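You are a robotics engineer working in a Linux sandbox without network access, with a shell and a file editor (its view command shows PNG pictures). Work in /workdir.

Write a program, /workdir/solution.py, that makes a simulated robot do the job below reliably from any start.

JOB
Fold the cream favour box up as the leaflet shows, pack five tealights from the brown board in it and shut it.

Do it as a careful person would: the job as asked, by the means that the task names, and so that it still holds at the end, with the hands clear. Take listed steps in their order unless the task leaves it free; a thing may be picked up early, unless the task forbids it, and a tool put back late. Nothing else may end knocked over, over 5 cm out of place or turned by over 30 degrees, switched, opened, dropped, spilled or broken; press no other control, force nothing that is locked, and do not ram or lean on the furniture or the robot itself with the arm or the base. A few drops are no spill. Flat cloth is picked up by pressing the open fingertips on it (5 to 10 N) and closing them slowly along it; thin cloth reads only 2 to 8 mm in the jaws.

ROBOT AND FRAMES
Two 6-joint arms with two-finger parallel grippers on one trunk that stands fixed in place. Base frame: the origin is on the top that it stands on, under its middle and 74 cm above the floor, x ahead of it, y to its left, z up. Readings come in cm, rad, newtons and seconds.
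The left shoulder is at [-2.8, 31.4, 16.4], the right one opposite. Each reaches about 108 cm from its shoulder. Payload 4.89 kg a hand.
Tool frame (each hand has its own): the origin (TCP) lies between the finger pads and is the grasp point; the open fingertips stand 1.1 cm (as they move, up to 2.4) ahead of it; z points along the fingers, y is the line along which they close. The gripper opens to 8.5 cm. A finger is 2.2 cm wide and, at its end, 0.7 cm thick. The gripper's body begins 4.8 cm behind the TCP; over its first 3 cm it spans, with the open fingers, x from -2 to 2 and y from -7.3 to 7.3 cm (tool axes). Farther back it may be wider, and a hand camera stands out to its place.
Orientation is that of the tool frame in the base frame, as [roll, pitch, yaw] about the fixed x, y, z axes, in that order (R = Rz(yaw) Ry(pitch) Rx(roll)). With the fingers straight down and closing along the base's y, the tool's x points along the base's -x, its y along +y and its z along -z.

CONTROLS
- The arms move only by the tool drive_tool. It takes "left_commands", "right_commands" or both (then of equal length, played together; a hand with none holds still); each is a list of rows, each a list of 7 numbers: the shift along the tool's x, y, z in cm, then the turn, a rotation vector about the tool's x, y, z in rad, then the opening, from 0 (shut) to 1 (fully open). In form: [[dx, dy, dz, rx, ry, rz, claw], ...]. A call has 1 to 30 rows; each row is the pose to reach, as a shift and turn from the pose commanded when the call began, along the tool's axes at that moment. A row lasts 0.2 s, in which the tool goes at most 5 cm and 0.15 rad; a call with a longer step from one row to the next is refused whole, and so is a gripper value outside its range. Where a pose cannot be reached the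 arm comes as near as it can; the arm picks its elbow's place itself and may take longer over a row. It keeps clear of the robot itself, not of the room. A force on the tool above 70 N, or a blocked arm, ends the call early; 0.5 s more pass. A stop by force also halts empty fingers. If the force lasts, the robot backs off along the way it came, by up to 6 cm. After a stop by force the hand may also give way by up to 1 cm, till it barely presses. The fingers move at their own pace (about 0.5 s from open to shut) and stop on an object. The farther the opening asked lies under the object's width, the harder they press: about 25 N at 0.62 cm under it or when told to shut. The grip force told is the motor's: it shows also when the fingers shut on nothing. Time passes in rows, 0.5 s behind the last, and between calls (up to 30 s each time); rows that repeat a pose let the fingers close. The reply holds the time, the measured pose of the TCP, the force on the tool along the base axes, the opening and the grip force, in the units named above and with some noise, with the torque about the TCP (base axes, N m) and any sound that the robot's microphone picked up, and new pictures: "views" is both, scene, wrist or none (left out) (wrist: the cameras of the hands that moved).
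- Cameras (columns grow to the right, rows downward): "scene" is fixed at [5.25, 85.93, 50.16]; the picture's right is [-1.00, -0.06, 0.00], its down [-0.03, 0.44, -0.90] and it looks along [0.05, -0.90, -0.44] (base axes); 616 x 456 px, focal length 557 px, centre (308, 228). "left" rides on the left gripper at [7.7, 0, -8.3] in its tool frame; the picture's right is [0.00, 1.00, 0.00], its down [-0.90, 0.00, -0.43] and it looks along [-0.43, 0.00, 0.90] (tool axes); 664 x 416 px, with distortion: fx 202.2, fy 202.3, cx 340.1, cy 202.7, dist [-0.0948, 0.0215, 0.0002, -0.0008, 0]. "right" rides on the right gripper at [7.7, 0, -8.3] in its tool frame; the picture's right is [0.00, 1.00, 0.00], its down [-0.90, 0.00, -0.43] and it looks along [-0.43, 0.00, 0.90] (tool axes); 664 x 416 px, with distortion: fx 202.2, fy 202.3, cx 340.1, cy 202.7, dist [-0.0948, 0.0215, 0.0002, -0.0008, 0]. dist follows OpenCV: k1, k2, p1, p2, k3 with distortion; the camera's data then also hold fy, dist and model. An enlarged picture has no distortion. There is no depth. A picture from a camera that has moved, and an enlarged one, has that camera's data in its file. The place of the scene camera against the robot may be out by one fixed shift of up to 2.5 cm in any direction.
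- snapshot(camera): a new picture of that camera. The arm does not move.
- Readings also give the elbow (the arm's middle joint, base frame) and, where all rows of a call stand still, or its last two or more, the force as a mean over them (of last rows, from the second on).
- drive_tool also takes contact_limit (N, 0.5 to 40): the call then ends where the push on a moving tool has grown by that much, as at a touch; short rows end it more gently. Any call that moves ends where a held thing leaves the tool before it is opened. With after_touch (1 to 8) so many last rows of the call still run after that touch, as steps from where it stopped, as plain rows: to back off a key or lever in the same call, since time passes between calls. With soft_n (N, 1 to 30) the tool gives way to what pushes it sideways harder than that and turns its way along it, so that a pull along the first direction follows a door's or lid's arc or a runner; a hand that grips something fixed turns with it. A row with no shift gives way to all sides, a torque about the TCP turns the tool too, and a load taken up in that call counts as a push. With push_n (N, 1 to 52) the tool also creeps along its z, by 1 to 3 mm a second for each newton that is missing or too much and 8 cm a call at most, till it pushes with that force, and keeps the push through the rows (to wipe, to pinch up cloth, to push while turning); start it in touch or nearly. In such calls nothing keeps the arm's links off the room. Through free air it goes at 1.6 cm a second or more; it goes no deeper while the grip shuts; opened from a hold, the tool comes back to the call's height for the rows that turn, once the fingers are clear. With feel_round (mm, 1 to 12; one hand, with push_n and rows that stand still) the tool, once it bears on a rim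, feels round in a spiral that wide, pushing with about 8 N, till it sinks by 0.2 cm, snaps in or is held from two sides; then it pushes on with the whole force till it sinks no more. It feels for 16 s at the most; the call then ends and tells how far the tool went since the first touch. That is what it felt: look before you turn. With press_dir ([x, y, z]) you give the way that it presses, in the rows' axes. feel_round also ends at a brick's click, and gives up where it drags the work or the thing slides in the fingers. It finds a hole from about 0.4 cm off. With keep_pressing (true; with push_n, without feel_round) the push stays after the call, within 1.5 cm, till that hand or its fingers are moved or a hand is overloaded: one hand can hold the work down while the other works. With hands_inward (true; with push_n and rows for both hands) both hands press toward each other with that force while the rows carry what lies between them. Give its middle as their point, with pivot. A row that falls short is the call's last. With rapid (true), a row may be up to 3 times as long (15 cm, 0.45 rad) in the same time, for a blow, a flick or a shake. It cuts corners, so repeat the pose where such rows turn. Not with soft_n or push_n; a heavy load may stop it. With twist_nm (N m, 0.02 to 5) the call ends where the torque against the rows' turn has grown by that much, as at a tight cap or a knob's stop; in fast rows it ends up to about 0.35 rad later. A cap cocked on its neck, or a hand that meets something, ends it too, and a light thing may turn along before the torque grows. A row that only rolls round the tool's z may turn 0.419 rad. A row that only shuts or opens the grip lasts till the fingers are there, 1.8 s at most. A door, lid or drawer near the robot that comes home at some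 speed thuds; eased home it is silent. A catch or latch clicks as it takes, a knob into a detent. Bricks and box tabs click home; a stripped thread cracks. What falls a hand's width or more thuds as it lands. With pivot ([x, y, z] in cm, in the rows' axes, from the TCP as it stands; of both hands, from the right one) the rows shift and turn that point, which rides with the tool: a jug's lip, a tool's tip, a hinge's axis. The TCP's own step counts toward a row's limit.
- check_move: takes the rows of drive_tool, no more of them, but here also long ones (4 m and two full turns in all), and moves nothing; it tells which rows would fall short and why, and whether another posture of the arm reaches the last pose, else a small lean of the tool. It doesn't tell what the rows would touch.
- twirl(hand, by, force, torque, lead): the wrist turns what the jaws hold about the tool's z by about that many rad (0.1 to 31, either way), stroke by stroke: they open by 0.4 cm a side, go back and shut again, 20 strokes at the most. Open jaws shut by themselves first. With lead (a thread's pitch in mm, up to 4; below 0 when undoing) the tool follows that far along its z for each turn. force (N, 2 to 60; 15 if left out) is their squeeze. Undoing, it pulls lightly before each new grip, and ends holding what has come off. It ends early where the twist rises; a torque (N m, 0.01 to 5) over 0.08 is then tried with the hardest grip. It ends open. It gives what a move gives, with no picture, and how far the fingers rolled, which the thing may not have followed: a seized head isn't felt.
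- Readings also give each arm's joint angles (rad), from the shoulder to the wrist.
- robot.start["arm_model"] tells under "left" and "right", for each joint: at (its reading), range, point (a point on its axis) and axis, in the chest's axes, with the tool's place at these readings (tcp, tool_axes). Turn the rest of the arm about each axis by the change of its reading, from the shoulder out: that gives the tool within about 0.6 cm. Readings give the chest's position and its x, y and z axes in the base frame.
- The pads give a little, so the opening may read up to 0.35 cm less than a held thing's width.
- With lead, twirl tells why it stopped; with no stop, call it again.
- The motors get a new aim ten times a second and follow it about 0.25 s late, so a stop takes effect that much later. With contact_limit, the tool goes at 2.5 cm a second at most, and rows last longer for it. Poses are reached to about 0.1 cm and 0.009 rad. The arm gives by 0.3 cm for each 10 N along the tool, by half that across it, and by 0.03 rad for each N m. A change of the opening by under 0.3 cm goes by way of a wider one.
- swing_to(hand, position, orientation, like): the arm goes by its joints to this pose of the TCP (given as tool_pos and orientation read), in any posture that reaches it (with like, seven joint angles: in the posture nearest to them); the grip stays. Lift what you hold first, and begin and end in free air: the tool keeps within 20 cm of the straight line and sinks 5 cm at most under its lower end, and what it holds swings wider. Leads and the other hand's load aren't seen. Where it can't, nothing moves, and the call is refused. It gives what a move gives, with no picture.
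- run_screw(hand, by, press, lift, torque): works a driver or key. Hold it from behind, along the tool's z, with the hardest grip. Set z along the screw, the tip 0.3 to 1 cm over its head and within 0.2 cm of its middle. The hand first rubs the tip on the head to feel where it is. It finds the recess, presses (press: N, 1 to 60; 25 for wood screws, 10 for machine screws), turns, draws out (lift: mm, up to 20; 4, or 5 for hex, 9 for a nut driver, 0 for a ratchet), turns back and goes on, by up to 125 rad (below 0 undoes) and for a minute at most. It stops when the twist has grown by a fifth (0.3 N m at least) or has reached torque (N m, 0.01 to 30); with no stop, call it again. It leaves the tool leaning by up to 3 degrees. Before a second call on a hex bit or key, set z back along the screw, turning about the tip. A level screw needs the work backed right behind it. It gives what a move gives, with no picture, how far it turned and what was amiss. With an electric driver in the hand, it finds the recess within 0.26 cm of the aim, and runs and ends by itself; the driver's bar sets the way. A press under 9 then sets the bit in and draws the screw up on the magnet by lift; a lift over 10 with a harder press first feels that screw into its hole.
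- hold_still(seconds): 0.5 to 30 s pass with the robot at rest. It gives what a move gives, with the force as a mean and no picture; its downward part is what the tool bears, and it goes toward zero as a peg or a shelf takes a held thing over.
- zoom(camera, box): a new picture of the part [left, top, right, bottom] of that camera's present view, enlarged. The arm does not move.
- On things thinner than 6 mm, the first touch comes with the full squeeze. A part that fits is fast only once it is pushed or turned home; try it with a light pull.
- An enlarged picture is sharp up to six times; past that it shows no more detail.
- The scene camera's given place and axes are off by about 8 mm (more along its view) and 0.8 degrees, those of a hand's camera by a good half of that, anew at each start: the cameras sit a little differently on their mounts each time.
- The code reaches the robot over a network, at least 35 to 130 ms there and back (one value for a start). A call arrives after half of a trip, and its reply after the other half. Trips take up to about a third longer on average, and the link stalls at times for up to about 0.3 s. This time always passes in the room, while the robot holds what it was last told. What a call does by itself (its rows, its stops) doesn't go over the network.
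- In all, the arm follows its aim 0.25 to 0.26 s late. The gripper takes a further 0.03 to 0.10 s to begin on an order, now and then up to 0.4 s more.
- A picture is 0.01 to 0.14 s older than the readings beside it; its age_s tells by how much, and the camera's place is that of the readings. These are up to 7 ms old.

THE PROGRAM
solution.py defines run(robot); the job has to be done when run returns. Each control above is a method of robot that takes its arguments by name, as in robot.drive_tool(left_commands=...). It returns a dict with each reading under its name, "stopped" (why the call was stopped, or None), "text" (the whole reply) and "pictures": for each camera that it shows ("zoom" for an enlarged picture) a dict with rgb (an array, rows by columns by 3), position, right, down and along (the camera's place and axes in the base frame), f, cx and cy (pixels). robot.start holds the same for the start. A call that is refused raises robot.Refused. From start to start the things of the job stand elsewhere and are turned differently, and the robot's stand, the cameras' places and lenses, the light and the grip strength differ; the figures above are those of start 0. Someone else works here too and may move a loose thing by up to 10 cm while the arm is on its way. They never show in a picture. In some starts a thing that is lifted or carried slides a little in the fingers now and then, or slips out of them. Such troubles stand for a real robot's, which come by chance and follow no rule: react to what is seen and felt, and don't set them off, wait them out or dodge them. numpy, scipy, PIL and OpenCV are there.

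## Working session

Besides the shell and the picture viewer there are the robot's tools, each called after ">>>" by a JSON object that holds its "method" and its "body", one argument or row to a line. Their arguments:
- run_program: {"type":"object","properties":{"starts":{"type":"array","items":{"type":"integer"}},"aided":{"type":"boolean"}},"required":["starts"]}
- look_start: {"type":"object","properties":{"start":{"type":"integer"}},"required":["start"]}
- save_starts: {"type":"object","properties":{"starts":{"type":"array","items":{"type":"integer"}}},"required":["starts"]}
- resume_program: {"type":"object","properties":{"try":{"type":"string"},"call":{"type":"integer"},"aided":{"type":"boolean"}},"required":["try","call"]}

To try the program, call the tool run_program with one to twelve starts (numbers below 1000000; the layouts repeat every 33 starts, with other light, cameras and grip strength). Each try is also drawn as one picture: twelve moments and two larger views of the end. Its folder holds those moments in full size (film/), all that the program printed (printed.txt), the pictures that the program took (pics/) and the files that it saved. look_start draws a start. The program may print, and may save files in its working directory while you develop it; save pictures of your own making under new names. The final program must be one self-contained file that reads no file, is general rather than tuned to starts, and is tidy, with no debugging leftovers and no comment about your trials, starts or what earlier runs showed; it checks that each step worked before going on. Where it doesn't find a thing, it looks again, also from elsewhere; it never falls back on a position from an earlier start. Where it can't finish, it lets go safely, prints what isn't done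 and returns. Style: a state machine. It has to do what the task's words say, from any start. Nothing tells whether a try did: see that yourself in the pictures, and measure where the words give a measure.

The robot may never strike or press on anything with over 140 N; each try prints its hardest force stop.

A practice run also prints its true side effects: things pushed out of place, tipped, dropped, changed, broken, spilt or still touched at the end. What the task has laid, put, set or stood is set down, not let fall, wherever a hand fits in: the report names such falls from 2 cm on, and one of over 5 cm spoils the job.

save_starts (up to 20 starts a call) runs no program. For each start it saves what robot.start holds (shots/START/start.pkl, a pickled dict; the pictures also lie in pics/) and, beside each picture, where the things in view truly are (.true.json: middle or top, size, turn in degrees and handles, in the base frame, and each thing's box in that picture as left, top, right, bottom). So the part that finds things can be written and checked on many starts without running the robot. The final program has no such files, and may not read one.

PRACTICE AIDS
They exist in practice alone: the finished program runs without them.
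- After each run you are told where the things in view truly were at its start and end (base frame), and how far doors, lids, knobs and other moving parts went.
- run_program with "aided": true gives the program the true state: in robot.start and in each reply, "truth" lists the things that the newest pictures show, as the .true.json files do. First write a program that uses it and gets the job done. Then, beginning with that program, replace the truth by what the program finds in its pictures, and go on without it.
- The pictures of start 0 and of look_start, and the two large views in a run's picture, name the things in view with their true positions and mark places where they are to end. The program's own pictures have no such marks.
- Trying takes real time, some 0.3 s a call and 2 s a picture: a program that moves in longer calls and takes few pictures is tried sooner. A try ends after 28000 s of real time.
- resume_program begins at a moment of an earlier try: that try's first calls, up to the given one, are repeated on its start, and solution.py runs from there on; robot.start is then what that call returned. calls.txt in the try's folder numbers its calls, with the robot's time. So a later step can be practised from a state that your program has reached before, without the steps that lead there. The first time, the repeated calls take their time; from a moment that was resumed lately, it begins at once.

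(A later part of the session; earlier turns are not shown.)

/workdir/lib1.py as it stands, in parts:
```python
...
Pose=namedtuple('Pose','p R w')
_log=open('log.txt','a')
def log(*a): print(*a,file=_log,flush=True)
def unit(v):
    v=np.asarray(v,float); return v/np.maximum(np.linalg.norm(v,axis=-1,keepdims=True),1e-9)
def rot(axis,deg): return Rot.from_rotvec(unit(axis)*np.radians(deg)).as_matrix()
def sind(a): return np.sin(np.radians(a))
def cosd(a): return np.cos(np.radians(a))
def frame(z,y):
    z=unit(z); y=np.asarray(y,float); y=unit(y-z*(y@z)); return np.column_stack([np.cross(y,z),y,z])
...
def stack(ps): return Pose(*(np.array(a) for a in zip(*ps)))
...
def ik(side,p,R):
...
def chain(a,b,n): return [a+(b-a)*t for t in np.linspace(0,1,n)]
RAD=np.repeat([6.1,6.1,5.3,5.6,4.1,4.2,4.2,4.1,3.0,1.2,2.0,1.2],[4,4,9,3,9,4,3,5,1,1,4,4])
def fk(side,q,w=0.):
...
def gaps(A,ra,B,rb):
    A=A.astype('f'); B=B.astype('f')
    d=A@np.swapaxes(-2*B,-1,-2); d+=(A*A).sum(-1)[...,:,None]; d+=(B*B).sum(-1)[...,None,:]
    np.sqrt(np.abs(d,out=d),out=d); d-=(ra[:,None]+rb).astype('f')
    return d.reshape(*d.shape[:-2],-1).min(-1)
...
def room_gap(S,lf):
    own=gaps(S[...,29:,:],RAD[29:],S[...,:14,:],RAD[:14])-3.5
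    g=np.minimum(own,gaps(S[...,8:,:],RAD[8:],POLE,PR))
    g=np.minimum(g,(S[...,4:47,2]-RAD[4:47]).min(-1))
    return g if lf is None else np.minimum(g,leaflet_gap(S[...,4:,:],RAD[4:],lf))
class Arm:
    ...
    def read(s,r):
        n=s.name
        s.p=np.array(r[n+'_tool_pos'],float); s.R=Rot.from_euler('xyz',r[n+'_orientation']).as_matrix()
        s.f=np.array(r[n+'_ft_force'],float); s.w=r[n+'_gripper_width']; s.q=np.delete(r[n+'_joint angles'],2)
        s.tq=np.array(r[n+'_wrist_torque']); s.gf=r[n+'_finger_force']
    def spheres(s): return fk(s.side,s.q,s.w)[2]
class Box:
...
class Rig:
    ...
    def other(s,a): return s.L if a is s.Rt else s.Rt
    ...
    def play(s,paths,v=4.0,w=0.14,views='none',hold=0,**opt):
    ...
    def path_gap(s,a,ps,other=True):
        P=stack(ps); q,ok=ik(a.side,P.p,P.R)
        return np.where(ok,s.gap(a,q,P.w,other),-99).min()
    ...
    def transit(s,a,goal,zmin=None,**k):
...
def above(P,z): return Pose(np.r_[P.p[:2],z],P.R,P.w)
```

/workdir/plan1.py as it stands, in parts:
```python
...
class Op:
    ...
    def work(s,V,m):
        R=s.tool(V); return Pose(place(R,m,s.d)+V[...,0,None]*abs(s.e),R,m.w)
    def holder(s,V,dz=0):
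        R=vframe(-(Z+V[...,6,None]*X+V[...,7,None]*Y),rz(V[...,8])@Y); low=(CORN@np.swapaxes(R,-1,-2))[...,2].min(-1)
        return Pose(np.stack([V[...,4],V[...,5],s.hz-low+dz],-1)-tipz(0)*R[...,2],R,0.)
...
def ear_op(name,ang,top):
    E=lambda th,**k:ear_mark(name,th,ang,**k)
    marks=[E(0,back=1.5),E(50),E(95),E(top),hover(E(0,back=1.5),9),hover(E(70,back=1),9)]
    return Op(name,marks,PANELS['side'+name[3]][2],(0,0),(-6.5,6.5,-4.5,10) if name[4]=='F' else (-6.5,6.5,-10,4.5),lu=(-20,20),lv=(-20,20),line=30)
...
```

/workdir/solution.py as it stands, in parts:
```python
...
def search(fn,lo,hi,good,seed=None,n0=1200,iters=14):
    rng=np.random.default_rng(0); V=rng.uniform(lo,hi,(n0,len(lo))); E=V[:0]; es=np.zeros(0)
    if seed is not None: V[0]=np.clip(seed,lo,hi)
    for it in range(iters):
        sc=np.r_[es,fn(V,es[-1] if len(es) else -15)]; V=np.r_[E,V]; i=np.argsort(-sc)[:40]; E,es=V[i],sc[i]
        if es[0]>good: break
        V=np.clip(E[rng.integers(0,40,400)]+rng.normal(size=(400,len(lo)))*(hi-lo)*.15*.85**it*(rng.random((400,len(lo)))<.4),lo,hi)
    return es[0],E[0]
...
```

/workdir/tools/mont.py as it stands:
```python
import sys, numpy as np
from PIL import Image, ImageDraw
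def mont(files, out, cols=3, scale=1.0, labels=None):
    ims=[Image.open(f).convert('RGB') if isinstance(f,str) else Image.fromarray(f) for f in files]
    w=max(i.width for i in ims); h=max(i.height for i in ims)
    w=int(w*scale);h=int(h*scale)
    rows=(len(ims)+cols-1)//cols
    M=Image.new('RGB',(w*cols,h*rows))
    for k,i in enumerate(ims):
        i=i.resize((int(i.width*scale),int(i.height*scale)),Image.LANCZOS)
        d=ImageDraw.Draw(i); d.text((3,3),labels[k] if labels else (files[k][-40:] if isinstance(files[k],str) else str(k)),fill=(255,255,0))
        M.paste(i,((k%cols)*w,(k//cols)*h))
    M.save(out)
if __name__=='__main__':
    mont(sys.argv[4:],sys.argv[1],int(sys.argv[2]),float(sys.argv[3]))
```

View /workdir/tmp/m1.png

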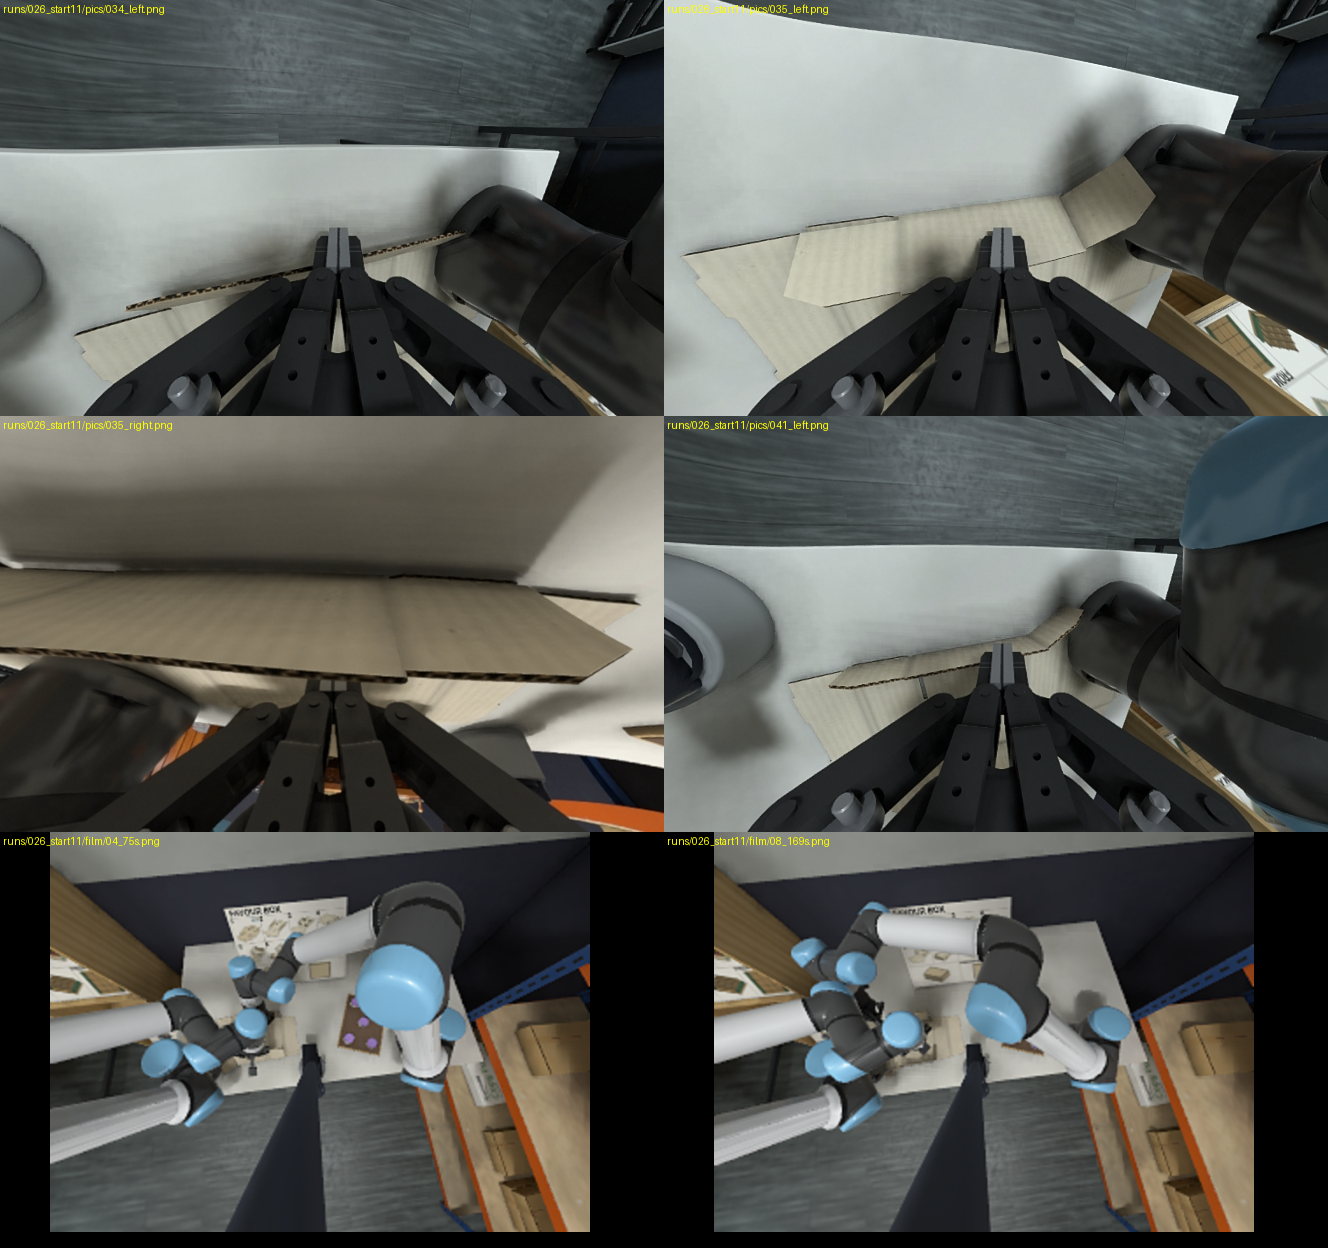

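```bash
cd /workdir; cat tools/top.py | head -40; cat runs/026_start11/pics/041_left.json; python - <<'E'
import json,cv2,numpy as np
def load(f):
    j=json.load(open(f+'.json')); j['rgb']=cv2.imread(f+'.png'); return j
def proj(j,P):
    R=np.array([j['right'],j['down'],j['along']]); c=(P-j['position'])@R.T
    K=np.array([[j.get('fx',j.get('f')),0,j['cx']],[0,j['fy'],j['cy']],[0,0,1]])
    return cv2.projectPoints(c,np.zeros(3),np.zeros(3),K,np.array(j['dist']))[0][:,0]
ims=[]
for n in ('034_left','041_left'):
    j=load('runs/026_start11/pics/'+n); im=cv2.resize(j['rgb'],None,fx=2,fy=2,interpolation=cv2.INTER_CUBIC)
    a=np.linspace(0,6.283,60)
    for z,r,col in ((0,7.5,(0,0,255)),(2,7.5,(0,255,0)),(6,6,(255,0,0))):
        for u in proj(j,np.c_[6+r*np.cos(a),42+r*np.sin(a),z+0*a]): cv2.circle(im,(int(u[0]*2),int(u[1]*2)),2,col,-1)
    ims.append(im[200:,700:])
cv2.imwrite('tmp/m1.png',np.hstack(ims))
E
```

```text
import json,pickle,numpy as np,cv2,sys
sys.path.insert(0,'tools')
from mont import mont
def truth(s):
    th={};tl=[]
    for c in ['scene','left','right']:
        for t in json.load(open(f'shots/{s}/pics/000_{c}.true.json'))['things']:
            if t['name']=='tealight':
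                if t['centre'] not in tl: tl.append(t['centre'])
            th[t['name']]=t
    return th,tl
def proj(pic,P):
    d=P-np.array(pic['position']); z=d@pic['along']; x=d@pic['right']/z; y=d@pic['down']/z
    if 'dist' in pic:
        k1,k2,p1,p2,k3=pic['dist']; r2=x*x+y*y; f=1+k1*r2+k2*r2*r2
        z=np.where(r2>5,-1,z)
        x,y=x*f+2*p1*x*y+p2*(r2+2*x*x),y*f+p1*(r2+2*y*y)+2*p2*x*y
    u=pic['f']*x+pic['cx']; v=pic.get('fy',pic['f'])*y+pic['cy']
    return np.where(z>0,u,-1),np.where(z>0,v,-1)
if __name__=='__main__':
  ims=[];S=3.0
  ss=[int(a) for a in sys.argv[1:]]
  for s in ss:
    d=pickle.load(open(f'shots/{s}/start.pkl','rb')); pic=d['pictures']['scene']
    xs=70-np.arange(int(105*S))/S; ys=75-np.arange(int(150*S))/S
    P=np.stack(np.broadcast_arrays(xs[:,None],ys[None,:],0.),-1)
    u,v=proj(pic,P); im=cv2.remap(pic['rgb'],u.astype('f'),v.astype('f'),1)
    th,tl=truth(s)
    px=lambda p:(int((75-p[1])*S),int((70-p[0])*S))
    def rect(t,x0,x1,y0,y1,col):
        a=np.radians(t['yaw']);R=np.array([[np.cos(a),-np.sin(a)],[np.sin(a),np.cos(a)]])
        cv2.polylines(im,[np.array([px(R@q+t['centre'][:2]) for q in [(x0,y0),(x1,y0),(x1,y1),(x0,y1)]])],True,col,1)
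    b=th['cream favour box']
    rect(b,-8.66,8.66,-18,28.7,(255,0,0));rect(b,-13.9,13.9,-12.2,12.2,(255,0,0));rect(b,-12.2,12.2,12.5,23.5,(255,0,0))
    if 'box leaflet' in th: rect(th['box leaflet'],-21,21,-9.65,9.65,(0,255,0))
    if 'brown board' in th: rect(th['brown board'],-8.5,8.5,-12,12,(0,255,255))
    for t in tl: cv2.circle(im,px(t),int(2.1*S),(255,0,255))
    for c,r in (((6,42),7.5),((6,-42),7.5),((0,0),5)): cv2.circle(im,px(c),int(r*S),(255,255,0))
    ims.append(im)
  mont(ims,'tmp/m1.png',4,1,[str(s) for s in ss])
{"position": [-5.67, 18.48, 19.76], "right": [-0.0311, 0.9457, 0.3236], "down": [0.9326, -0.089, 0.3499], "along": [0.3597, 0.3126, -0.8791], "f": 202.2, "cx": 340.1, "cy": 202.7, "fy": 202.3, "dist": [-0.0948, 0.0215, 0.0002, -0.0008, 0], "model": "radial", "age_s": 0.098}
```

View /workdir/tmp/m1.png

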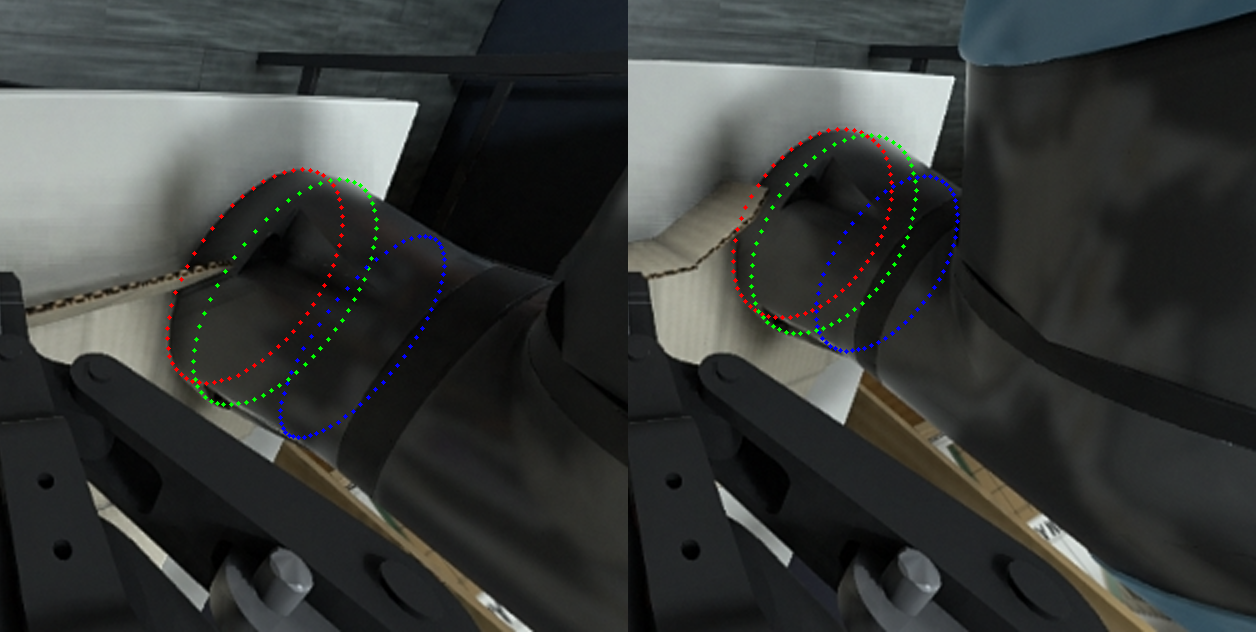

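```bash
cd /workdir; cat > tmp/t2.py <<'E'
exec(open('lib1.py').read().replace("open('log.txt','a')","open('/dev/null','a')")); exec(open('plan1.py').read())
ang={'sideR':78,'sideL':78,'earRF':82,'earLF':82}
op=ear_op('earRB',ang,140); V=np.array([0,18.98,6.87,3.6,-4.08,-1.22,-.22,-.22,-147.2]); b=Box((13.8,22.3),4)
W=b([op.work(V,op.marks[-1])])[0]
qr,_=ik(1,W.p,W.R); SR=fk(1,qr,0.)[2]
for dz in (-1,4,8):
    H=b([op.holder(V,dz)])[0]; ql,_=ik(-1,H.p,H.R); SL=fk(-1,ql,0.)[2]
    d=np.linalg.norm(SL[:,None]-SR,axis=-1)-RAD[:,None]-RAD; print(dz,d.min(),np.unravel_index(d.argmin(),d.shape),ql,qr)
q1=np.array([1.2,-.3,1.2,.9,1.57,0])
for t in np.linspace(0,.3,7):
    SL=fk(-1,ql+(q1-ql)*t,0.)[2]; d=np.linalg.norm(SL[:,None]-SR,axis=-1)-RAD[:,None]-RAD; print(t,d.min(),np.unravel_index(d.argmin(),d.shape))
print(fk(-1,q1)[:2])
E
python tmp/t2.py; sed -n 58,70p runs/026_start11/calls.txt
```

```text
-1 3.512542868907116 (np.int64(29), np.int64(39)) [ 1.11 -0.22  2.73  2.39  1.85 -1.37] [ 1.14  0.85  0.93  1.51  1.34 -2.12]
4 3.778771304390057 (np.int64(29), np.int64(33)) [ 1.11 -0.42  2.65  2.11  1.85 -1.37] [ 1.14  0.85  0.93  1.51  1.34 -2.12]
8 2.874242825947146 (np.int64(29), np.int64(32)) [ 1.11 -0.52  2.57  1.93  1.85 -1.37] [ 1.14  0.85  0.93  1.51  1.34 -2.12]
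0.0 2.874242825947146 (np.int64(29), np.int64(32))
0.049999999999999996 1.9898928828930007 (np.int64(29), np.int64(32))
0.09999999999999999 1.8238887968162238 (np.int64(29), np.int64(32))
0.15 2.395850656348811 (np.int64(29), np.int64(32))
0.19999999999999998 3.58570604222046 (np.int64(29), np.int64(32))
0.24999999999999997 5.21698540731673 (np.int64(29), np.int64(32))
0.3 5.682938024815458 (np.int64(35), np.int64(19))
(array([ 3.69, 10.9 , 57.17]), array([[-0.36,  0.93, -0.  ],
       [ 0.93,  0.36, -0.  ],
       [-0.  , -0.  , -1.  ]]))
58 153.4 s drive_tool
59 154.7 s drive_tool
60 154.9 s snapshot
61 168.8 s drive_tool
62 169.7 s drive_tool
63 174.8 s drive_tool
64 178.8 s drive_tool
65 183.3 s drive_tool
66 183.4 s snapshot
67 190.5 s drive_tool
68 192.6 s drive_tool
69 194.3 s drive_tool
70 198.5 s drive_tool
```

```bash
cd /workdir; cat e7.py; head -c 1500 runs/022_start14/log.txt; ls runs/022_start14 runs/023*
```

```text
def run(robot):
    g=Rig(robot); L,Rt=g.L,g.Rt; g.lf=((47.9,2.0),-90)
    g.play({L:[above(L.cmd,42)],Rt:[above(Rt.cmd,42)]}); g.park(Rt)
    bd=Box((15.9,-22.6),-110)
    drag(g,L,bd,Box((18.9,-23.6),-100),ydir=X,z=.9); log(g.seen.get('brown board'),g.tl)
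    g.transit(L,Pose(np.array([30,30,35.]),frame(-Z,Y),8.5)); g.transit(Rt,Pose(np.array([30,-20,35.]),frame(-Z,Y),8.5)); g.park(L)
    drag(g,Rt,Box((13.4,22.5),3),Box((20,15),0))
    fold_flap(g,Rt,g.box(),[8.66,0,0],X,5.26,'Rside',dwell=8)
runs/022_start14:
cal.pkl
calls.txt
film
film.png
pics
printed.txt
solution.py

runs/023_start11:
calls.txt
film
film.png
log.txt
pics
printed.txt
solution.pyhead: cannot open 'runs/022_start14/log.txt' for reading: No such file or directory
```

```bash
cd /workdir; sed -n '/^def run/,$p' runs/022_start14/solution.py; python - <<'E'
import pickle
d=pickle.load(open('runs/022_start14/cal.pkl','rb')); print(len(d)); print(d[0]); print(d[1])
E
```

```text
def run(robot):
    g=Rig(robot); L,Rt=g.L,g.Rt; rng=np.random.default_rng(1); out=[]
    D=frame(-Z,x=[-1,0,0])
    g.move({L:[(L.p+[0,0,12],None,0),([35,60,40],D,0)],Rt:[(Rt.p+[0,0,12],None,0),([38,-25,25],D,0)]})
    def chk(h,path):
        k={h.name+'_commands':[[*map(float,h.R.T@(p-h.p)),*map(float,Rot.from_matrix(h.R.T@R).as_rotvec()),h.claw] for p,R in path]}
        t=robot.check_move(**k)['text']; m=re.search(r'\(row (\d+): ([^;]*);',t)
        return (int(m[1])-1,m[2]) if m else (None,t)
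    def rR(lm=35):
        a=rng.uniform(0,360); return rot([np.cos(np.radians(a)),np.sin(np.radians(a)),0],rng.uniform(0,lm))@rot(Z,rng.uniform(-120,120))@D
    def probe(kind,A,B,R):
        for it in range(2):
            path=[(A+(B-A)*k/29,R) for k in range(30)]
            i,why=chk(Rt,path)
            if i is None or i==0: 
                if it==0: return
                break
            A,B=path[i-1][0],path[i][0]
            if np.linalg.norm(A-B)<0.7: break
        out.append(dict(kind=kind,p=A,R=R,why=why,qL=np.delete(L.q,2),wL=L.w,w=Rt.w))
    for k in range(50):
        z=rng.uniform(2,15); a=rng.uniform(-0.3,1.2); A=np.array([6+45*np.cos(a),-42+45*np.sin(a),z]); B=np.array([6,-42,z])
        probe('base',A,B,rR())
    for k in range(110):
        z=rng.uniform(2,35); B=np.array([rng.uniform(-12,2),rng.uniform(-14,22),z]); A=B+[30,0,0]
        probe('pole',A,B,rR())
    for P,Rl in (([20,8,12],D),([22,5,12],rot([1,0,0],-25)@rot(Z,90)@D),([18,12,12],rot([0,1,0],20)@rot(Z,-90)@D)):
        g.move({L:[([35,20,30],None,0),(P,Rl,0)]},hold=2)
        for k in range(50):
            B=np.array(P)+[rng.uniform(-4,12),rng.uniform(-2,6),rng.uniform(-8,8)]; A=B+[rng.uniform(0,15),-28,0]
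            probe('arm',A,B,rR())
    pickle.dump(out,open('cal.pkl','wb')); print(len(out))
232
{'kind': 'base', 'p': array([ 16.29784783, -20.41243662,   8.65368112]), 'R': array([[-0.57762537,  0.69329852, -0.43091308],
       [ 0.60910351,  0.7175025 ,  0.33790986],
       [ 0.54345362, -0.06728536, -0.83673822]]), 'why': "the arm would meet the robot's body", 'qL': array([-0.956, -0.405,  1.749,  1.344,  1.571, -0.958]), 'wL': 0.0, 'w': 0.01}
{'kind': 'base', 'p': array([ 14.62854362, -30.14687351,   7.50324384]), 'R': array([[ 0.36716558,  0.91297903, -0.17792902],
       [ 0.87148387, -0.40451593, -0.27727734],
       [-0.32512352, -0.05325557, -0.94417082]]), 'why': "the arm would meet the robot's body", 'qL': array([-0.956, -0.405,  1.749,  1.344,  1.571, -0.958]), 'wL': 0.0, 'w': 0.01}
```

```bash
cd /workdir; cat > e9.py <<'E'
def run(robot):
    g=Rig(robot); L,Rt=g.L,g.Rt; rng=np.random.default_rng(1); out=[]; g.lf=(np.array([47.9,2.0]),-90)
    g.play({L:[above(L.cmd,42)._replace(w=0)],Rt:[above(Rt.cmd,42)._replace(w=0)]})
    D=frame(-Z,Y)
    def chk(h,path):
        k={h.name+'_commands':[[*map(float,h.cmd.R.T@(p-h.cmd.p)),*map(float,Rot.from_matrix(h.cmd.R.T@R).as_rotvec()),0.] for p,R in path]}
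        try: t=robot.check_move(**k)['text']
        except robot.Refused as e: return None,str(e)
        m=re.search(r'\(row (\d+): ([^;]*);',t)
        return (int(m[1])-1,m[2]) if m else (None,t)
    def rR(lm=35):
        a=rng.uniform(0,360); return rot([cosd(a),sind(a),0],rng.uniform(0,lm))@rot(Z,rng.uniform(-120,120))@D
    def probe(kind,A,B,R,h=Rt):
        if not ik(h.side,A,R)[1]: return
        for it in range(2):
            path=[(A+(B-A)*k/29,R) for k in range(30)]
            i,why=chk(h,path)
            if i is None or i==0:
                if it==0: return
                break
            A,B=path[i-1][0],path[i][0]
            if np.linalg.norm(A-B)<0.7: break
        out.append(dict(kind=kind,p=A,R=R,why=why,qo=g.other(h).q,side=h.side)); return A,why
    g.transit(L,Pose(np.array([35,60,45.]),D,0)); g.transit(Rt,Pose(np.array([25,-5,25.]),rot(X,40)@D,0))
    for a in (-90,-60):
        u=np.array([cosd(a),sind(a),0])
        for z in (.5,2,3.5,5,7,10,13,16,20,24):
            for R in (frame(-u,np.cross(Z,u)),frame(-u,-np.cross(Z,u))):
              r=probe('base',np.array([6,42,z])+u*20,np.array([6,42,z])+u*3,R)
              if r: log(a,z,round(np.linalg.norm(r[0][:2]-[6,42])-2.4,2),r[1]); break
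    g.transit(Rt,Pose(np.array([25,-25,25.]),D,0))
    for n in range(8):
        while 1:
            P=Pose(np.array([rng.uniform(5,25),rng.uniform(0,25),14]),rR(25),0)
            if g.path_gap(L,[P])>3: break
        g.transit(L,P); S=L.spheres()
        for k in range(36):
            for tr in range(200):
                R=rR(30); B=P.p+rng.normal(size=3)*[8,8,3]; A=B+unit([rng.uniform(-.3,1),-1,0])*22
                q,ok=ik(1,np.linspace(A,B,23),np.array([R]*23)); SR=fk(1,q,np.zeros(23))[2]; gp=gaps(SR,RAD,S,RAD)
                if ok.all() and gp[0]>6 and gp.min()<-2 and room_gap(SR,None).min()>2:
                    i=np.argmax(gp<6); probe('arm',A+(B-A)*i/22,A+(B-A)*i/22+unit(B-A)*15,R); break
    pickle.dump(out,open('cal.pkl','wb')); log(len(out))
E
cat lib1.py e9.py > solution.py
```

```text
(no output)
```

>>> {"method": "run_program", "body": {
  "starts": [11],
  "aided": true
}}

```text
start 11: the program ran to its end; ended at 83 s after 315 calls; force stops 0; side effects: none; picture: runs/027_start11/film.png
truly, at the start (base frame, cm): cream favour box middle [13.4, 22.5, 0.2], turned 3.0 degrees; tealight middle [6.8, -24.2, 1.9], turned -127.0 degrees; cream favour box inside top [13.4, 22.6, 0.3], turned 3.0 degrees; tealight middle [9.9, -15.7, 1.9], turned -144.0 degrees; tealight middle [21.9, -29.6, 1.9], turned -76.0 degrees; tealight middle [24.9, -21.1, 1.9], turned -93.0 degrees; box leaflet middle [47.9, 2.0, 13.3], turned -90.0 degrees; cream favour box right front ear middle [25.2, 13.9, 0.2], turned to -0.0 degrees (shut 90.0, open 0.0); brown board middle [15.9, -22.6, 0.5], turned -110.0 degrees; cream favour box inner wall middle [14.3, 7.2, 0.2], turned to 0.0 degrees (shut 90.0, open 0.0); cream favour box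 wall top middle [14.1, 10.2, 0.2], turned to -0.0 degrees (shut 90.0, open 0.0); cream favour box right side middle [24.7, 23.1, 0.2], turned to -0.0 degrees (shut 90.0, open 0.0)
truly, at the end (base frame, cm): cream favour box middle [13.4, 22.5, 0.2], turned 3.0 degrees; tealight middle [6.8, -24.2, 1.9], turned -127.0 degrees; cream favour box inside top [13.4, 22.6, 0.3], turned 3.0 degrees; tealight middle [9.9, -15.7, 1.9], turned -144.0 degrees; tealight middle [21.9, -29.6, 1.9], turned -76.0 degrees; tealight middle [24.9, -21.1, 1.9], turned -93.0 degrees; tealight middle [15.9, -22.6, 1.9], turned -110.0 degrees; cream favour box front wall middle [13.9, 13.2, 0.2], turned to -0.0 degrees (shut 90.0, open 0.0); cream favour box wall top middle [14.1, 10.2, 0.2], turned to -0.0 degrees (shut 90.0, open 0.0); cream favour box left side middle [2.1, 21.9, 0.2], turned to -0.0 degrees (shut 90.0, open 0.0); cream favour box left front ear middle [2.6, 12.6, 0.2], turned to -0.0 degrees (shut 90.0, open 0.0); cream favour box inner wall middle [14.3, 7.2, 0.2], turned to 0.0 degrees (shut 90.0, open 0.0); cream favour box back wall middle [12.9, 31.8, 0.2], turned to -0.0 degrees (shut 90.0, open 0.0); cream favour box right side middle [24.7, 23.1, 0.2], turned to -0.0 degrees (shut 90.0, open 0.0); cream favour box right front ear middle [25.2, 13.9, 0.2], turned to -0.0 degrees (shut 90.0, open 0.0); cream favour box left back ear middle [1.6, 31.1, 0.2], turned to 0.0 degrees (shut 90.0, open 0.0)
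truly, parts that move: cream favour box right front ear turns from 90 (shut) to 0 (open) degrees: -0 at the start, -0 to -0 on the way, -0 at the end; cream favour box inner wall turns from 90 (shut) to 0 (open) degrees: 0 at the start, 0 to 0 on the way, 0 at the end; cream favour box wall top turns from 90 (shut) to 0 (open) degrees: -0 at the start, -0 to -0 on the way, -0 at the end; cream favour box right side turns from 90 (shut) to 0 (open) degrees: -0 at the start, -0 to -0 on the way, -0 at the end; cream favour box front wall turns from 90 (shut) to 0 (open) degrees: -0 at the start, -0 to -0 on the way, -0 at the end; cream favour box left front ear turns from 90 (shut) to 0 (open) degrees: -0 at the start, -0 to -0 on the way, -0 at the end; cream favour box left side turns from 90 (shut) to 0 (open) degrees: -0 at the start, -0 to -0 on the way, -0 at the end; cream favour box right back ear turns from 90 (shut) to 0 (open) degrees: 0 at the start, 0 to 0 on the way, 0 at the end
```

```bash
cd /workdir; cat $(ls -d runs/* | tail -1)/log.txt
```

```text
-60 2 8.81 the arm would meet the robot's body
-60 3.5 10.57 the arm would meet the robot's body
-60 5 10.57 the arm would meet the robot's body
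-60 7 10.57 the arm would meet the robot's body
-60 10 15.84 the arm would meet the other arm
239
```

```bash
cd /workdir; cat > tmp/t3.py <<'E'
exec(open('lib1.py').read().replace("open('log.txt','a')","open('/dev/null','a')"))
d=pickle.load(open('runs/027_start11/cal.pkl','rb')); d=[x for x in d if x['kind']=='arm']
o=[dict(x,qo=x['qL']) for x in pickle.load(open('runs/022_start14/cal.pkl','rb')) if x['kind']=='arm']
import collections
print(collections.Counter(x['why'] for x in d+o))
grp=np.repeat(np.arange(12),[4,4,9,3,9,4,3,5,1,1,4,4]); names='base sh upper elbow fore w1 w2 w3 cam camb knuck fing'.split()
res=collections.defaultdict(list)
for x in d+o:
    if 'other arm' not in x['why']: continue
    q,ok=ik(1,x['p'],x['R']); SR=fk(1,q,0.)[2]; SL=fk(-1,x['qo'],0.)[2]
    D=np.linalg.norm(SL[:,None]-SR,axis=-1)-RAD[:,None]-RAD; i,j=np.unravel_index(D.argmin(),D.shape)
    res[tuple(sorted((names[grp[i]],names[grp[j]])))].append((round(float(D.min()),1),int(i),int(j)))
for k,v in sorted(res.items()): v.sort(); print(k,len(v),v[0][0],v[len(v)//2][0],v[-4:])
E
python tmp/t3.py
```

```text
Counter({'the arm would meet the other arm': 336, 'every row is in reach': 7, 'joint 6 at its end (1 is at the shoulder)': 1})
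('cam', 'cam') 6 -4.2 -3.1 [(-3.4, 41, 41), (-3.1, 41, 41), (-2.7, 41, 41), (-2.5, 41, 41)]
('cam', 'camb') 3 -2.9 -2.0 [(-2.9, 42, 41), (-2.0, 41, 42), (-1.3, 42, 41)]
('cam', 'knuck') 17 -4.6 -1.9 [(-1.1, 44, 41), (-0.9, 41, 45), (-0.7, 45, 41), (-0.5, 41, 43)]
('cam', 'w1') 2 -0.6 1.9 [(-0.6, 41, 32), (1.9, 29, 41)]
('cam', 'w2') 1 -0.9 -0.9 [(-0.9, 41, 33)]
('cam', 'w3') 68 -6.0 -3.3 [(-1.5, 38, 41), (-0.9, 39, 41), (-0.5, 39, 41), (0.2, 37, 41)]
('camb', 'knuck') 2 -1.2 -1.1 [(-1.2, 45, 42), (-1.1, 45, 42)]
('camb', 'w3') 1 -3.3 -3.3 [(-3.3, 42, 40)]
('fing', 'knuck') 1 -1.5 -1.5 [(-1.5, 45, 50)]
('fing', 'w3') 1 -2.3 -2.3 [(-2.3, 40, 48)]
('knuck', 'knuck') 6 -2.3 -1.9 [(-2.2, 45, 43), (-1.9, 45, 45), (-1.9, 45, 45), (-1.7, 45, 45)]
('knuck', 'w3') 46 -5.5 -2.9 [(-1.2, 40, 45), (-1.2, 40, 45), (-1.2, 45, 39), (-0.8, 45, 39)]
('w1', 'w2') 7 -0.7 0.2 [(0.2, 35, 32), (0.7, 35, 32), (0.7, 35, 32), (1.1, 35, 32)]
('w1', 'w3') 2 1.0 1.4 [(1.0, 36, 32), (1.4, 36, 32)]
('w2', 'w2') 74 -2.0 -1.2 [(-0.3, 35, 33), (-0.2, 35, 34), (0.0, 35, 33), (0.1, 35, 35)]
('w2', 'w3') 66 -1.4 -0.7 [(0.4, 35, 38), (0.6, 35, 38), (0.6, 36, 33), (0.8, 36, 33)]
('w3', 'w3') 33 -4.4 -1.4 [(-0.7, 40, 39), (-0.5, 40, 39), (0.1, 38, 36), (0.6, 36, 38)]
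```

```bash
cd /workdir; cat > tmp/t4.py <<'E'
exec(open('lib1.py').read().replace("open('log.txt','a')","open('/dev/null','a')"))
from scipy.optimize import least_squares
d=pickle.load(open('runs/027_start11/cal.pkl','rb')); d=[x for x in d if x['kind']=='arm']
o=[dict(x,qo=x['qL']) for x in pickle.load(open('runs/022_start14/cal.pkl','rb')) if x['kind']=='arm']
d=[x for x in d+o if 'other arm' in x['why']]
def parts(side,q):
    P,R,S=fk(side,q,np.zeros(len(q))); n=unit(S[:,32]-S[:,29]); W=S[:,29]+2*n; V=W+12.7*n; a=unit(S[:,35]-S[:,33]); C=V+10*a
    return dict(S=S,n=n,W=W,V=V,a=a,C=C,z=R[:,:,2],x=R[:,:,0],y=R[:,:,1],P=P)
A=parts(1,np.array([ik(1,x['p'],x['R'])[0] for x in d])); B=parts(-1,np.array([x['qo'] for x in d]))
def model(k,p):
    s=chain(k['W']+p[0]*k['n'],k['W']+p[1]*k['n'],5)+chain(k['V']+p[3]*k['a'],k['V']+p[4]*k['a'],4)+chain(k['C']+p[6]*k['z'],k['C']+p[7]*k['z'],4)+chain(k['C']+p[9]*k['z'],k['C']+p[10]*k['z'],3)+[k['P']+p[12]*k['x']+p[13]*k['z']]+[k['P']+sg*p[15]*k['y']+p[16]*k['z'] for sg in (1,-1)]
    r=np.repeat([p[2],p[5],p[8],p[11],p[14],p[17]],[5,4,4,3,1,2])
    return np.concatenate([k['S'][:,:29],np.stack(s,1),k['S'][:,47:]],1),np.r_[RAD[:29],r,RAD[47:]]
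p0=np.array([-2,12,4.2,0,11,4.2,-2,6,4.1,9,15,4,7.7,-9,2,3.2,-7.2,2.])
def res(p):
    a,r=model(A,p); b,_=model(B,p); D=np.linalg.norm(a[:,:,None]-b[:,None],axis=-1)-r[:,None]-r
    g=D.reshape(len(D),-1).min(1); return np.r_[g*np.where(g>0,2,1),(p-p0)*.2]
r=least_squares(res,p0,loss='soft_l1'); print(r.x); g=res(r.x)[:len(d)]; g=np.where(g>0,g/2,g); print(np.percentile(g,[0,5,25,50,75,95,99,100]))
E
python tmp/t4.py
```

```text
[ 1.62  8.24  7.86 -2.2   8.62  4.06 -2.8   6.78  4.03  9.04 13.79  2.62  9.7  -8.87  0.25  2.42 -4.8  -0.01]
[-1.9  -0.78 -0.38 -0.19  0.04  0.39  1.16  1.85]
```

```bash
cd /workdir; python - <<'E'
s=open('e9.py').read()
s=s[:s.index("    g.transit(L,Pose(np.array([35,60,45.])")]+'''    g.transit(Rt,Pose(np.array([30,-35,35.]),D,0))
    for P in (Pose(np.array([35,5,12.]),D,0),Pose(np.array([22,12,12.]),rot(X,20)@rot(Z,60)@D,0),Pose(np.array([25,-2,12.]),rot(Y,20)@rot(Z,-60)@D,0)):
        g.transit(L,P); S=L.spheres()
        for i in list(range(4,41))*3:
            for tr in range(150):
                u=unit(rng.normal(size=3)); R=frame(-u,rng.normal(size=3)); A=S[i]+u*(RAD[i]+11); B=S[i]+u*(RAD[i]-1)
                q,ok=ik(1,np.linspace(A,B,7),np.array([R]*7)); SR=fk(1,q,np.zeros(7))[2]
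                if ok.all() and abs(q[0]-Rt.q).max()<1.6 and gaps(SR[:,:43],RAD[:43],S,RAD).min()>2 and gaps(SR[:1],RAD,S,RAD).min()>5 and room_gap(SR,None).min()>1:
                    probe('tip',A,B,R); break
    pickle.dump(out,open('cal.pkl','wb')); log(len(out))
'''
open('e9.py','w').write(s)
E
cat lib1.py e9.py > solution.py
```

```text
(no output)
```

>>> {"method": "run_program", "body": {
  "starts": [11],
  "aided": true
}}

```text
start 11: the program ran to its end; ended at 93 s after 224 calls; force stops 0; side effects: none; picture: runs/028_start11/film.png
truly, at the start (base frame, cm): cream favour box middle [13.4, 22.5, 0.2], turned 3.0 degrees; tealight middle [6.8, -24.2, 1.9], turned -127.0 degrees; cream favour box inside top [13.4, 22.6, 0.3], turned 3.0 degrees; tealight middle [9.9, -15.7, 1.9], turned -144.0 degrees; tealight middle [21.9, -29.6, 1.9], turned -76.0 degrees; tealight middle [24.9, -21.1, 1.9], turned -93.0 degrees; box leaflet middle [47.9, 2.0, 13.3], turned -90.0 degrees; cream favour box right front ear middle [25.2, 13.9, 0.2], turned to -0.0 degrees (shut 90.0, open 0.0); brown board middle [15.9, -22.6, 0.5], turned -110.0 degrees; cream favour box inner wall middle [14.3, 7.2, 0.2], turned to 0.0 degrees (shut 90.0, open 0.0); cream favour box wall top middle [14.1, 10.2, 0.2], turned to -0.0 degrees (shut 90.0, open 0.0); cream favour box right side middle [24.7, 23.1, 0.2], turned to -0.0 degrees (shut 90.0, open 0.0)
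truly, at the end (base frame, cm): cream favour box middle [13.4, 22.5, 0.2], turned 3.0 degrees; tealight middle [6.8, -24.2, 1.9], turned -127.0 degrees; cream favour box inside top [13.4, 22.6, 0.3], turned 3.0 degrees; tealight middle [9.9, -15.7, 1.9], turned -144.0 degrees; tealight middle [21.9, -29.6, 1.9], turned -76.0 degrees; tealight middle [24.9, -21.1, 1.9], turned -93.0 degrees; tealight middle [15.9, -22.6, 1.9], turned -110.0 degrees; cream favour box inner wall middle [14.3, 7.2, 0.2], turned to 0.0 degrees (shut 90.0, open 0.0); cream favour box right front ear middle [25.2, 13.9, 0.2], turned to -0.0 degrees (shut 90.0, open 0.0); cream favour box wall top middle [14.1, 10.2, 0.2], turned to -0.0 degrees (shut 90.0, open 0.0); cream favour box front wall middle [13.9, 13.2, 0.2], turned to -0.0 degrees (shut 90.0, open 0.0); box leaflet middle [47.9, 2.0, 13.3], turned -90.0 degrees; brown board middle [15.9, -22.6, 0.5], turned -110.0 degrees; cream favour box right side middle [24.7, 23.1, 0.2], turned to -0.0 degrees (shut 90.0, open 0.0); cream favour box left front ear middle [2.6, 12.6, 0.2], turned to -0.0 degrees (shut 90.0, open 0.0); cream favour box left side middle [2.1, 21.9, 0.2], turned to -0.0 degrees (shut 90.0, open 0.0)
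truly, parts that move: cream favour box right front ear turns from 90 (shut) to 0 (open) degrees: -0 at the start, -0 to -0 on the way, -0 at the end; cream favour box inner wall turns from 90 (shut) to 0 (open) degrees: 0 at the start, 0 to 0 on the way, 0 at the end; cream favour box wall top turns from 90 (shut) to 0 (open) degrees: -0 at the start, -0 to -0 on the way, -0 at the end; cream favour box right side turns from 90 (shut) to 0 (open) degrees: -0 at the start, -0 to -0 on the way, -0 at the end; cream favour box front wall turns from 90 (shut) to 0 (open) degrees: -0 at the start, -0 to -0 on the way, -0 at the end; cream favour box right back ear turns from 90 (shut) to 0 (open) degrees: 0 at the start, 0 to 0 on the way, 0 at the end; cream favour box left front ear turns from 90 (shut) to 0 (open) degrees: -0 at the start, -0 to -0 on the way, -0 at the end; cream favour box back wall turns from 90 (shut) to 0 (open) degrees: -0 at the start, -0 to -0 on the way, -0 at the end
```

```bash
cd /workdir; cat > tmp/t5.py <<'E'
exec(open('lib1.py').read().replace("open('log.txt','a')","open('/dev/null','a')"))
import glob,collections
d=pickle.load(open(sorted(glob.glob('runs/*'))[-1]+'/cal.pkl','rb')); print(collections.Counter(x['why'] for x in d))
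res=collections.defaultdict(list)
for x in d:
    if 'meet' not in x['why']: continue
    q,ok=ik(1,x['p'],x['R']); SR=fk(1,q,0.)[2]; SL=fk(-1,x['qo'],0.)[2]
    D=np.linalg.norm(SL[:,None]-SR,axis=-1)-RAD[:,None]-RAD; i,j=np.unravel_index(D.argmin(),D.shape)
    res[int(i)].append(round(float(D.min()),1))
for k,v in sorted(res.items()): print(k,RAD[k],sorted(v))
E
python tmp/t5.py
```

```text
Counter({'the arm would meet the other arm': 196})
12 5.3 [0.2]
13 5.3 [0.0, 0.1]
14 5.3 [0.1, 0.1, 0.4]
15 5.3 [2.8, 3.8, 4.1]
17 5.6 [1.2, 1.2, 2.0, 2.0, 2.6, 2.7]
18 5.6 [1.4, 1.6, 1.9, 2.0, 2.4, 2.4, 2.6, 3.8]
19 5.6 [0.7, 1.6, 1.6, 2.0, 2.0, 2.4, 2.4, 2.4, 2.4, 2.5, 2.6, 2.7, 2.7, 2.8, 2.8, 2.8, 3.4]
21 4.1 [2.5, 2.9, 3.2]
22 4.1 [1.6, 1.6, 2.0, 2.0, 2.7, 2.8, 3.1, 3.1]
23 4.1 [-0.1, -0.1, -0.1, 0.3, 0.6, 0.7, 0.7, 1.0, 1.5, 3.8]
24 4.1 [-0.1, -0.1, 0.2, 0.3, 0.3, 0.3, 0.3, 0.4, 0.7]
25 4.1 [-0.1, -0.1, 0.3, 0.3, 0.3, 0.3, 0.3, 0.3, 0.3, 0.4, 0.4, 0.5, 0.6, 0.8, 3.1, 3.6]
26 4.1 [0.3, 0.3, 0.3, 0.6, 0.7, 1.2]
27 4.1 [1.2, 1.2, 1.6, 1.6, 1.7, 2.2, 2.4, 2.8]
28 4.1 [1.9, 2.0, 2.2, 2.2, 2.3, 2.3, 2.3, 2.4, 2.5]
29 4.2 [1.9, 2.0, 2.4, 2.4, 2.4, 2.5, 2.7, 2.8]
30 4.2 [1.3, 1.5, 1.7, 2.0, 2.4, 2.4, 2.4, 2.8]
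31 4.2 [-0.1, -0.1, -0.1, -0.1, -0.1, 0.3, 0.6, 1.1]
32 4.2 [-0.1, -0.1, 0.2, 0.3, 0.5, 0.7, 0.7, 1.2, 2.4]
33 4.2 [-0.3, -0.1, -0.1, -0.1, -0.1, -0.1, 0.1, 0.3, 0.3, 0.3, 0.3, 0.5, 0.6]
34 4.2 [-0.1, 0.1, 0.3, 0.3]
35 4.2 [-0.9, -0.9, -0.9, -0.9, -0.5, -0.5, -0.5, -0.5, -0.3, -0.3, -0.0]
36 4.1 [-0.0, 0.2, 0.5, 0.6, 0.7, 0.7, 0.7, 0.7, 0.7, 0.7, 0.7, 0.7, 0.7, 0.9, 0.9, 0.9, 1.5]
37 4.1 [0.3, 0.7]
38 4.1 [-1.7, -0.5, 0.3, 0.3, 0.3, 0.3]
39 4.1 [-3.0]
```

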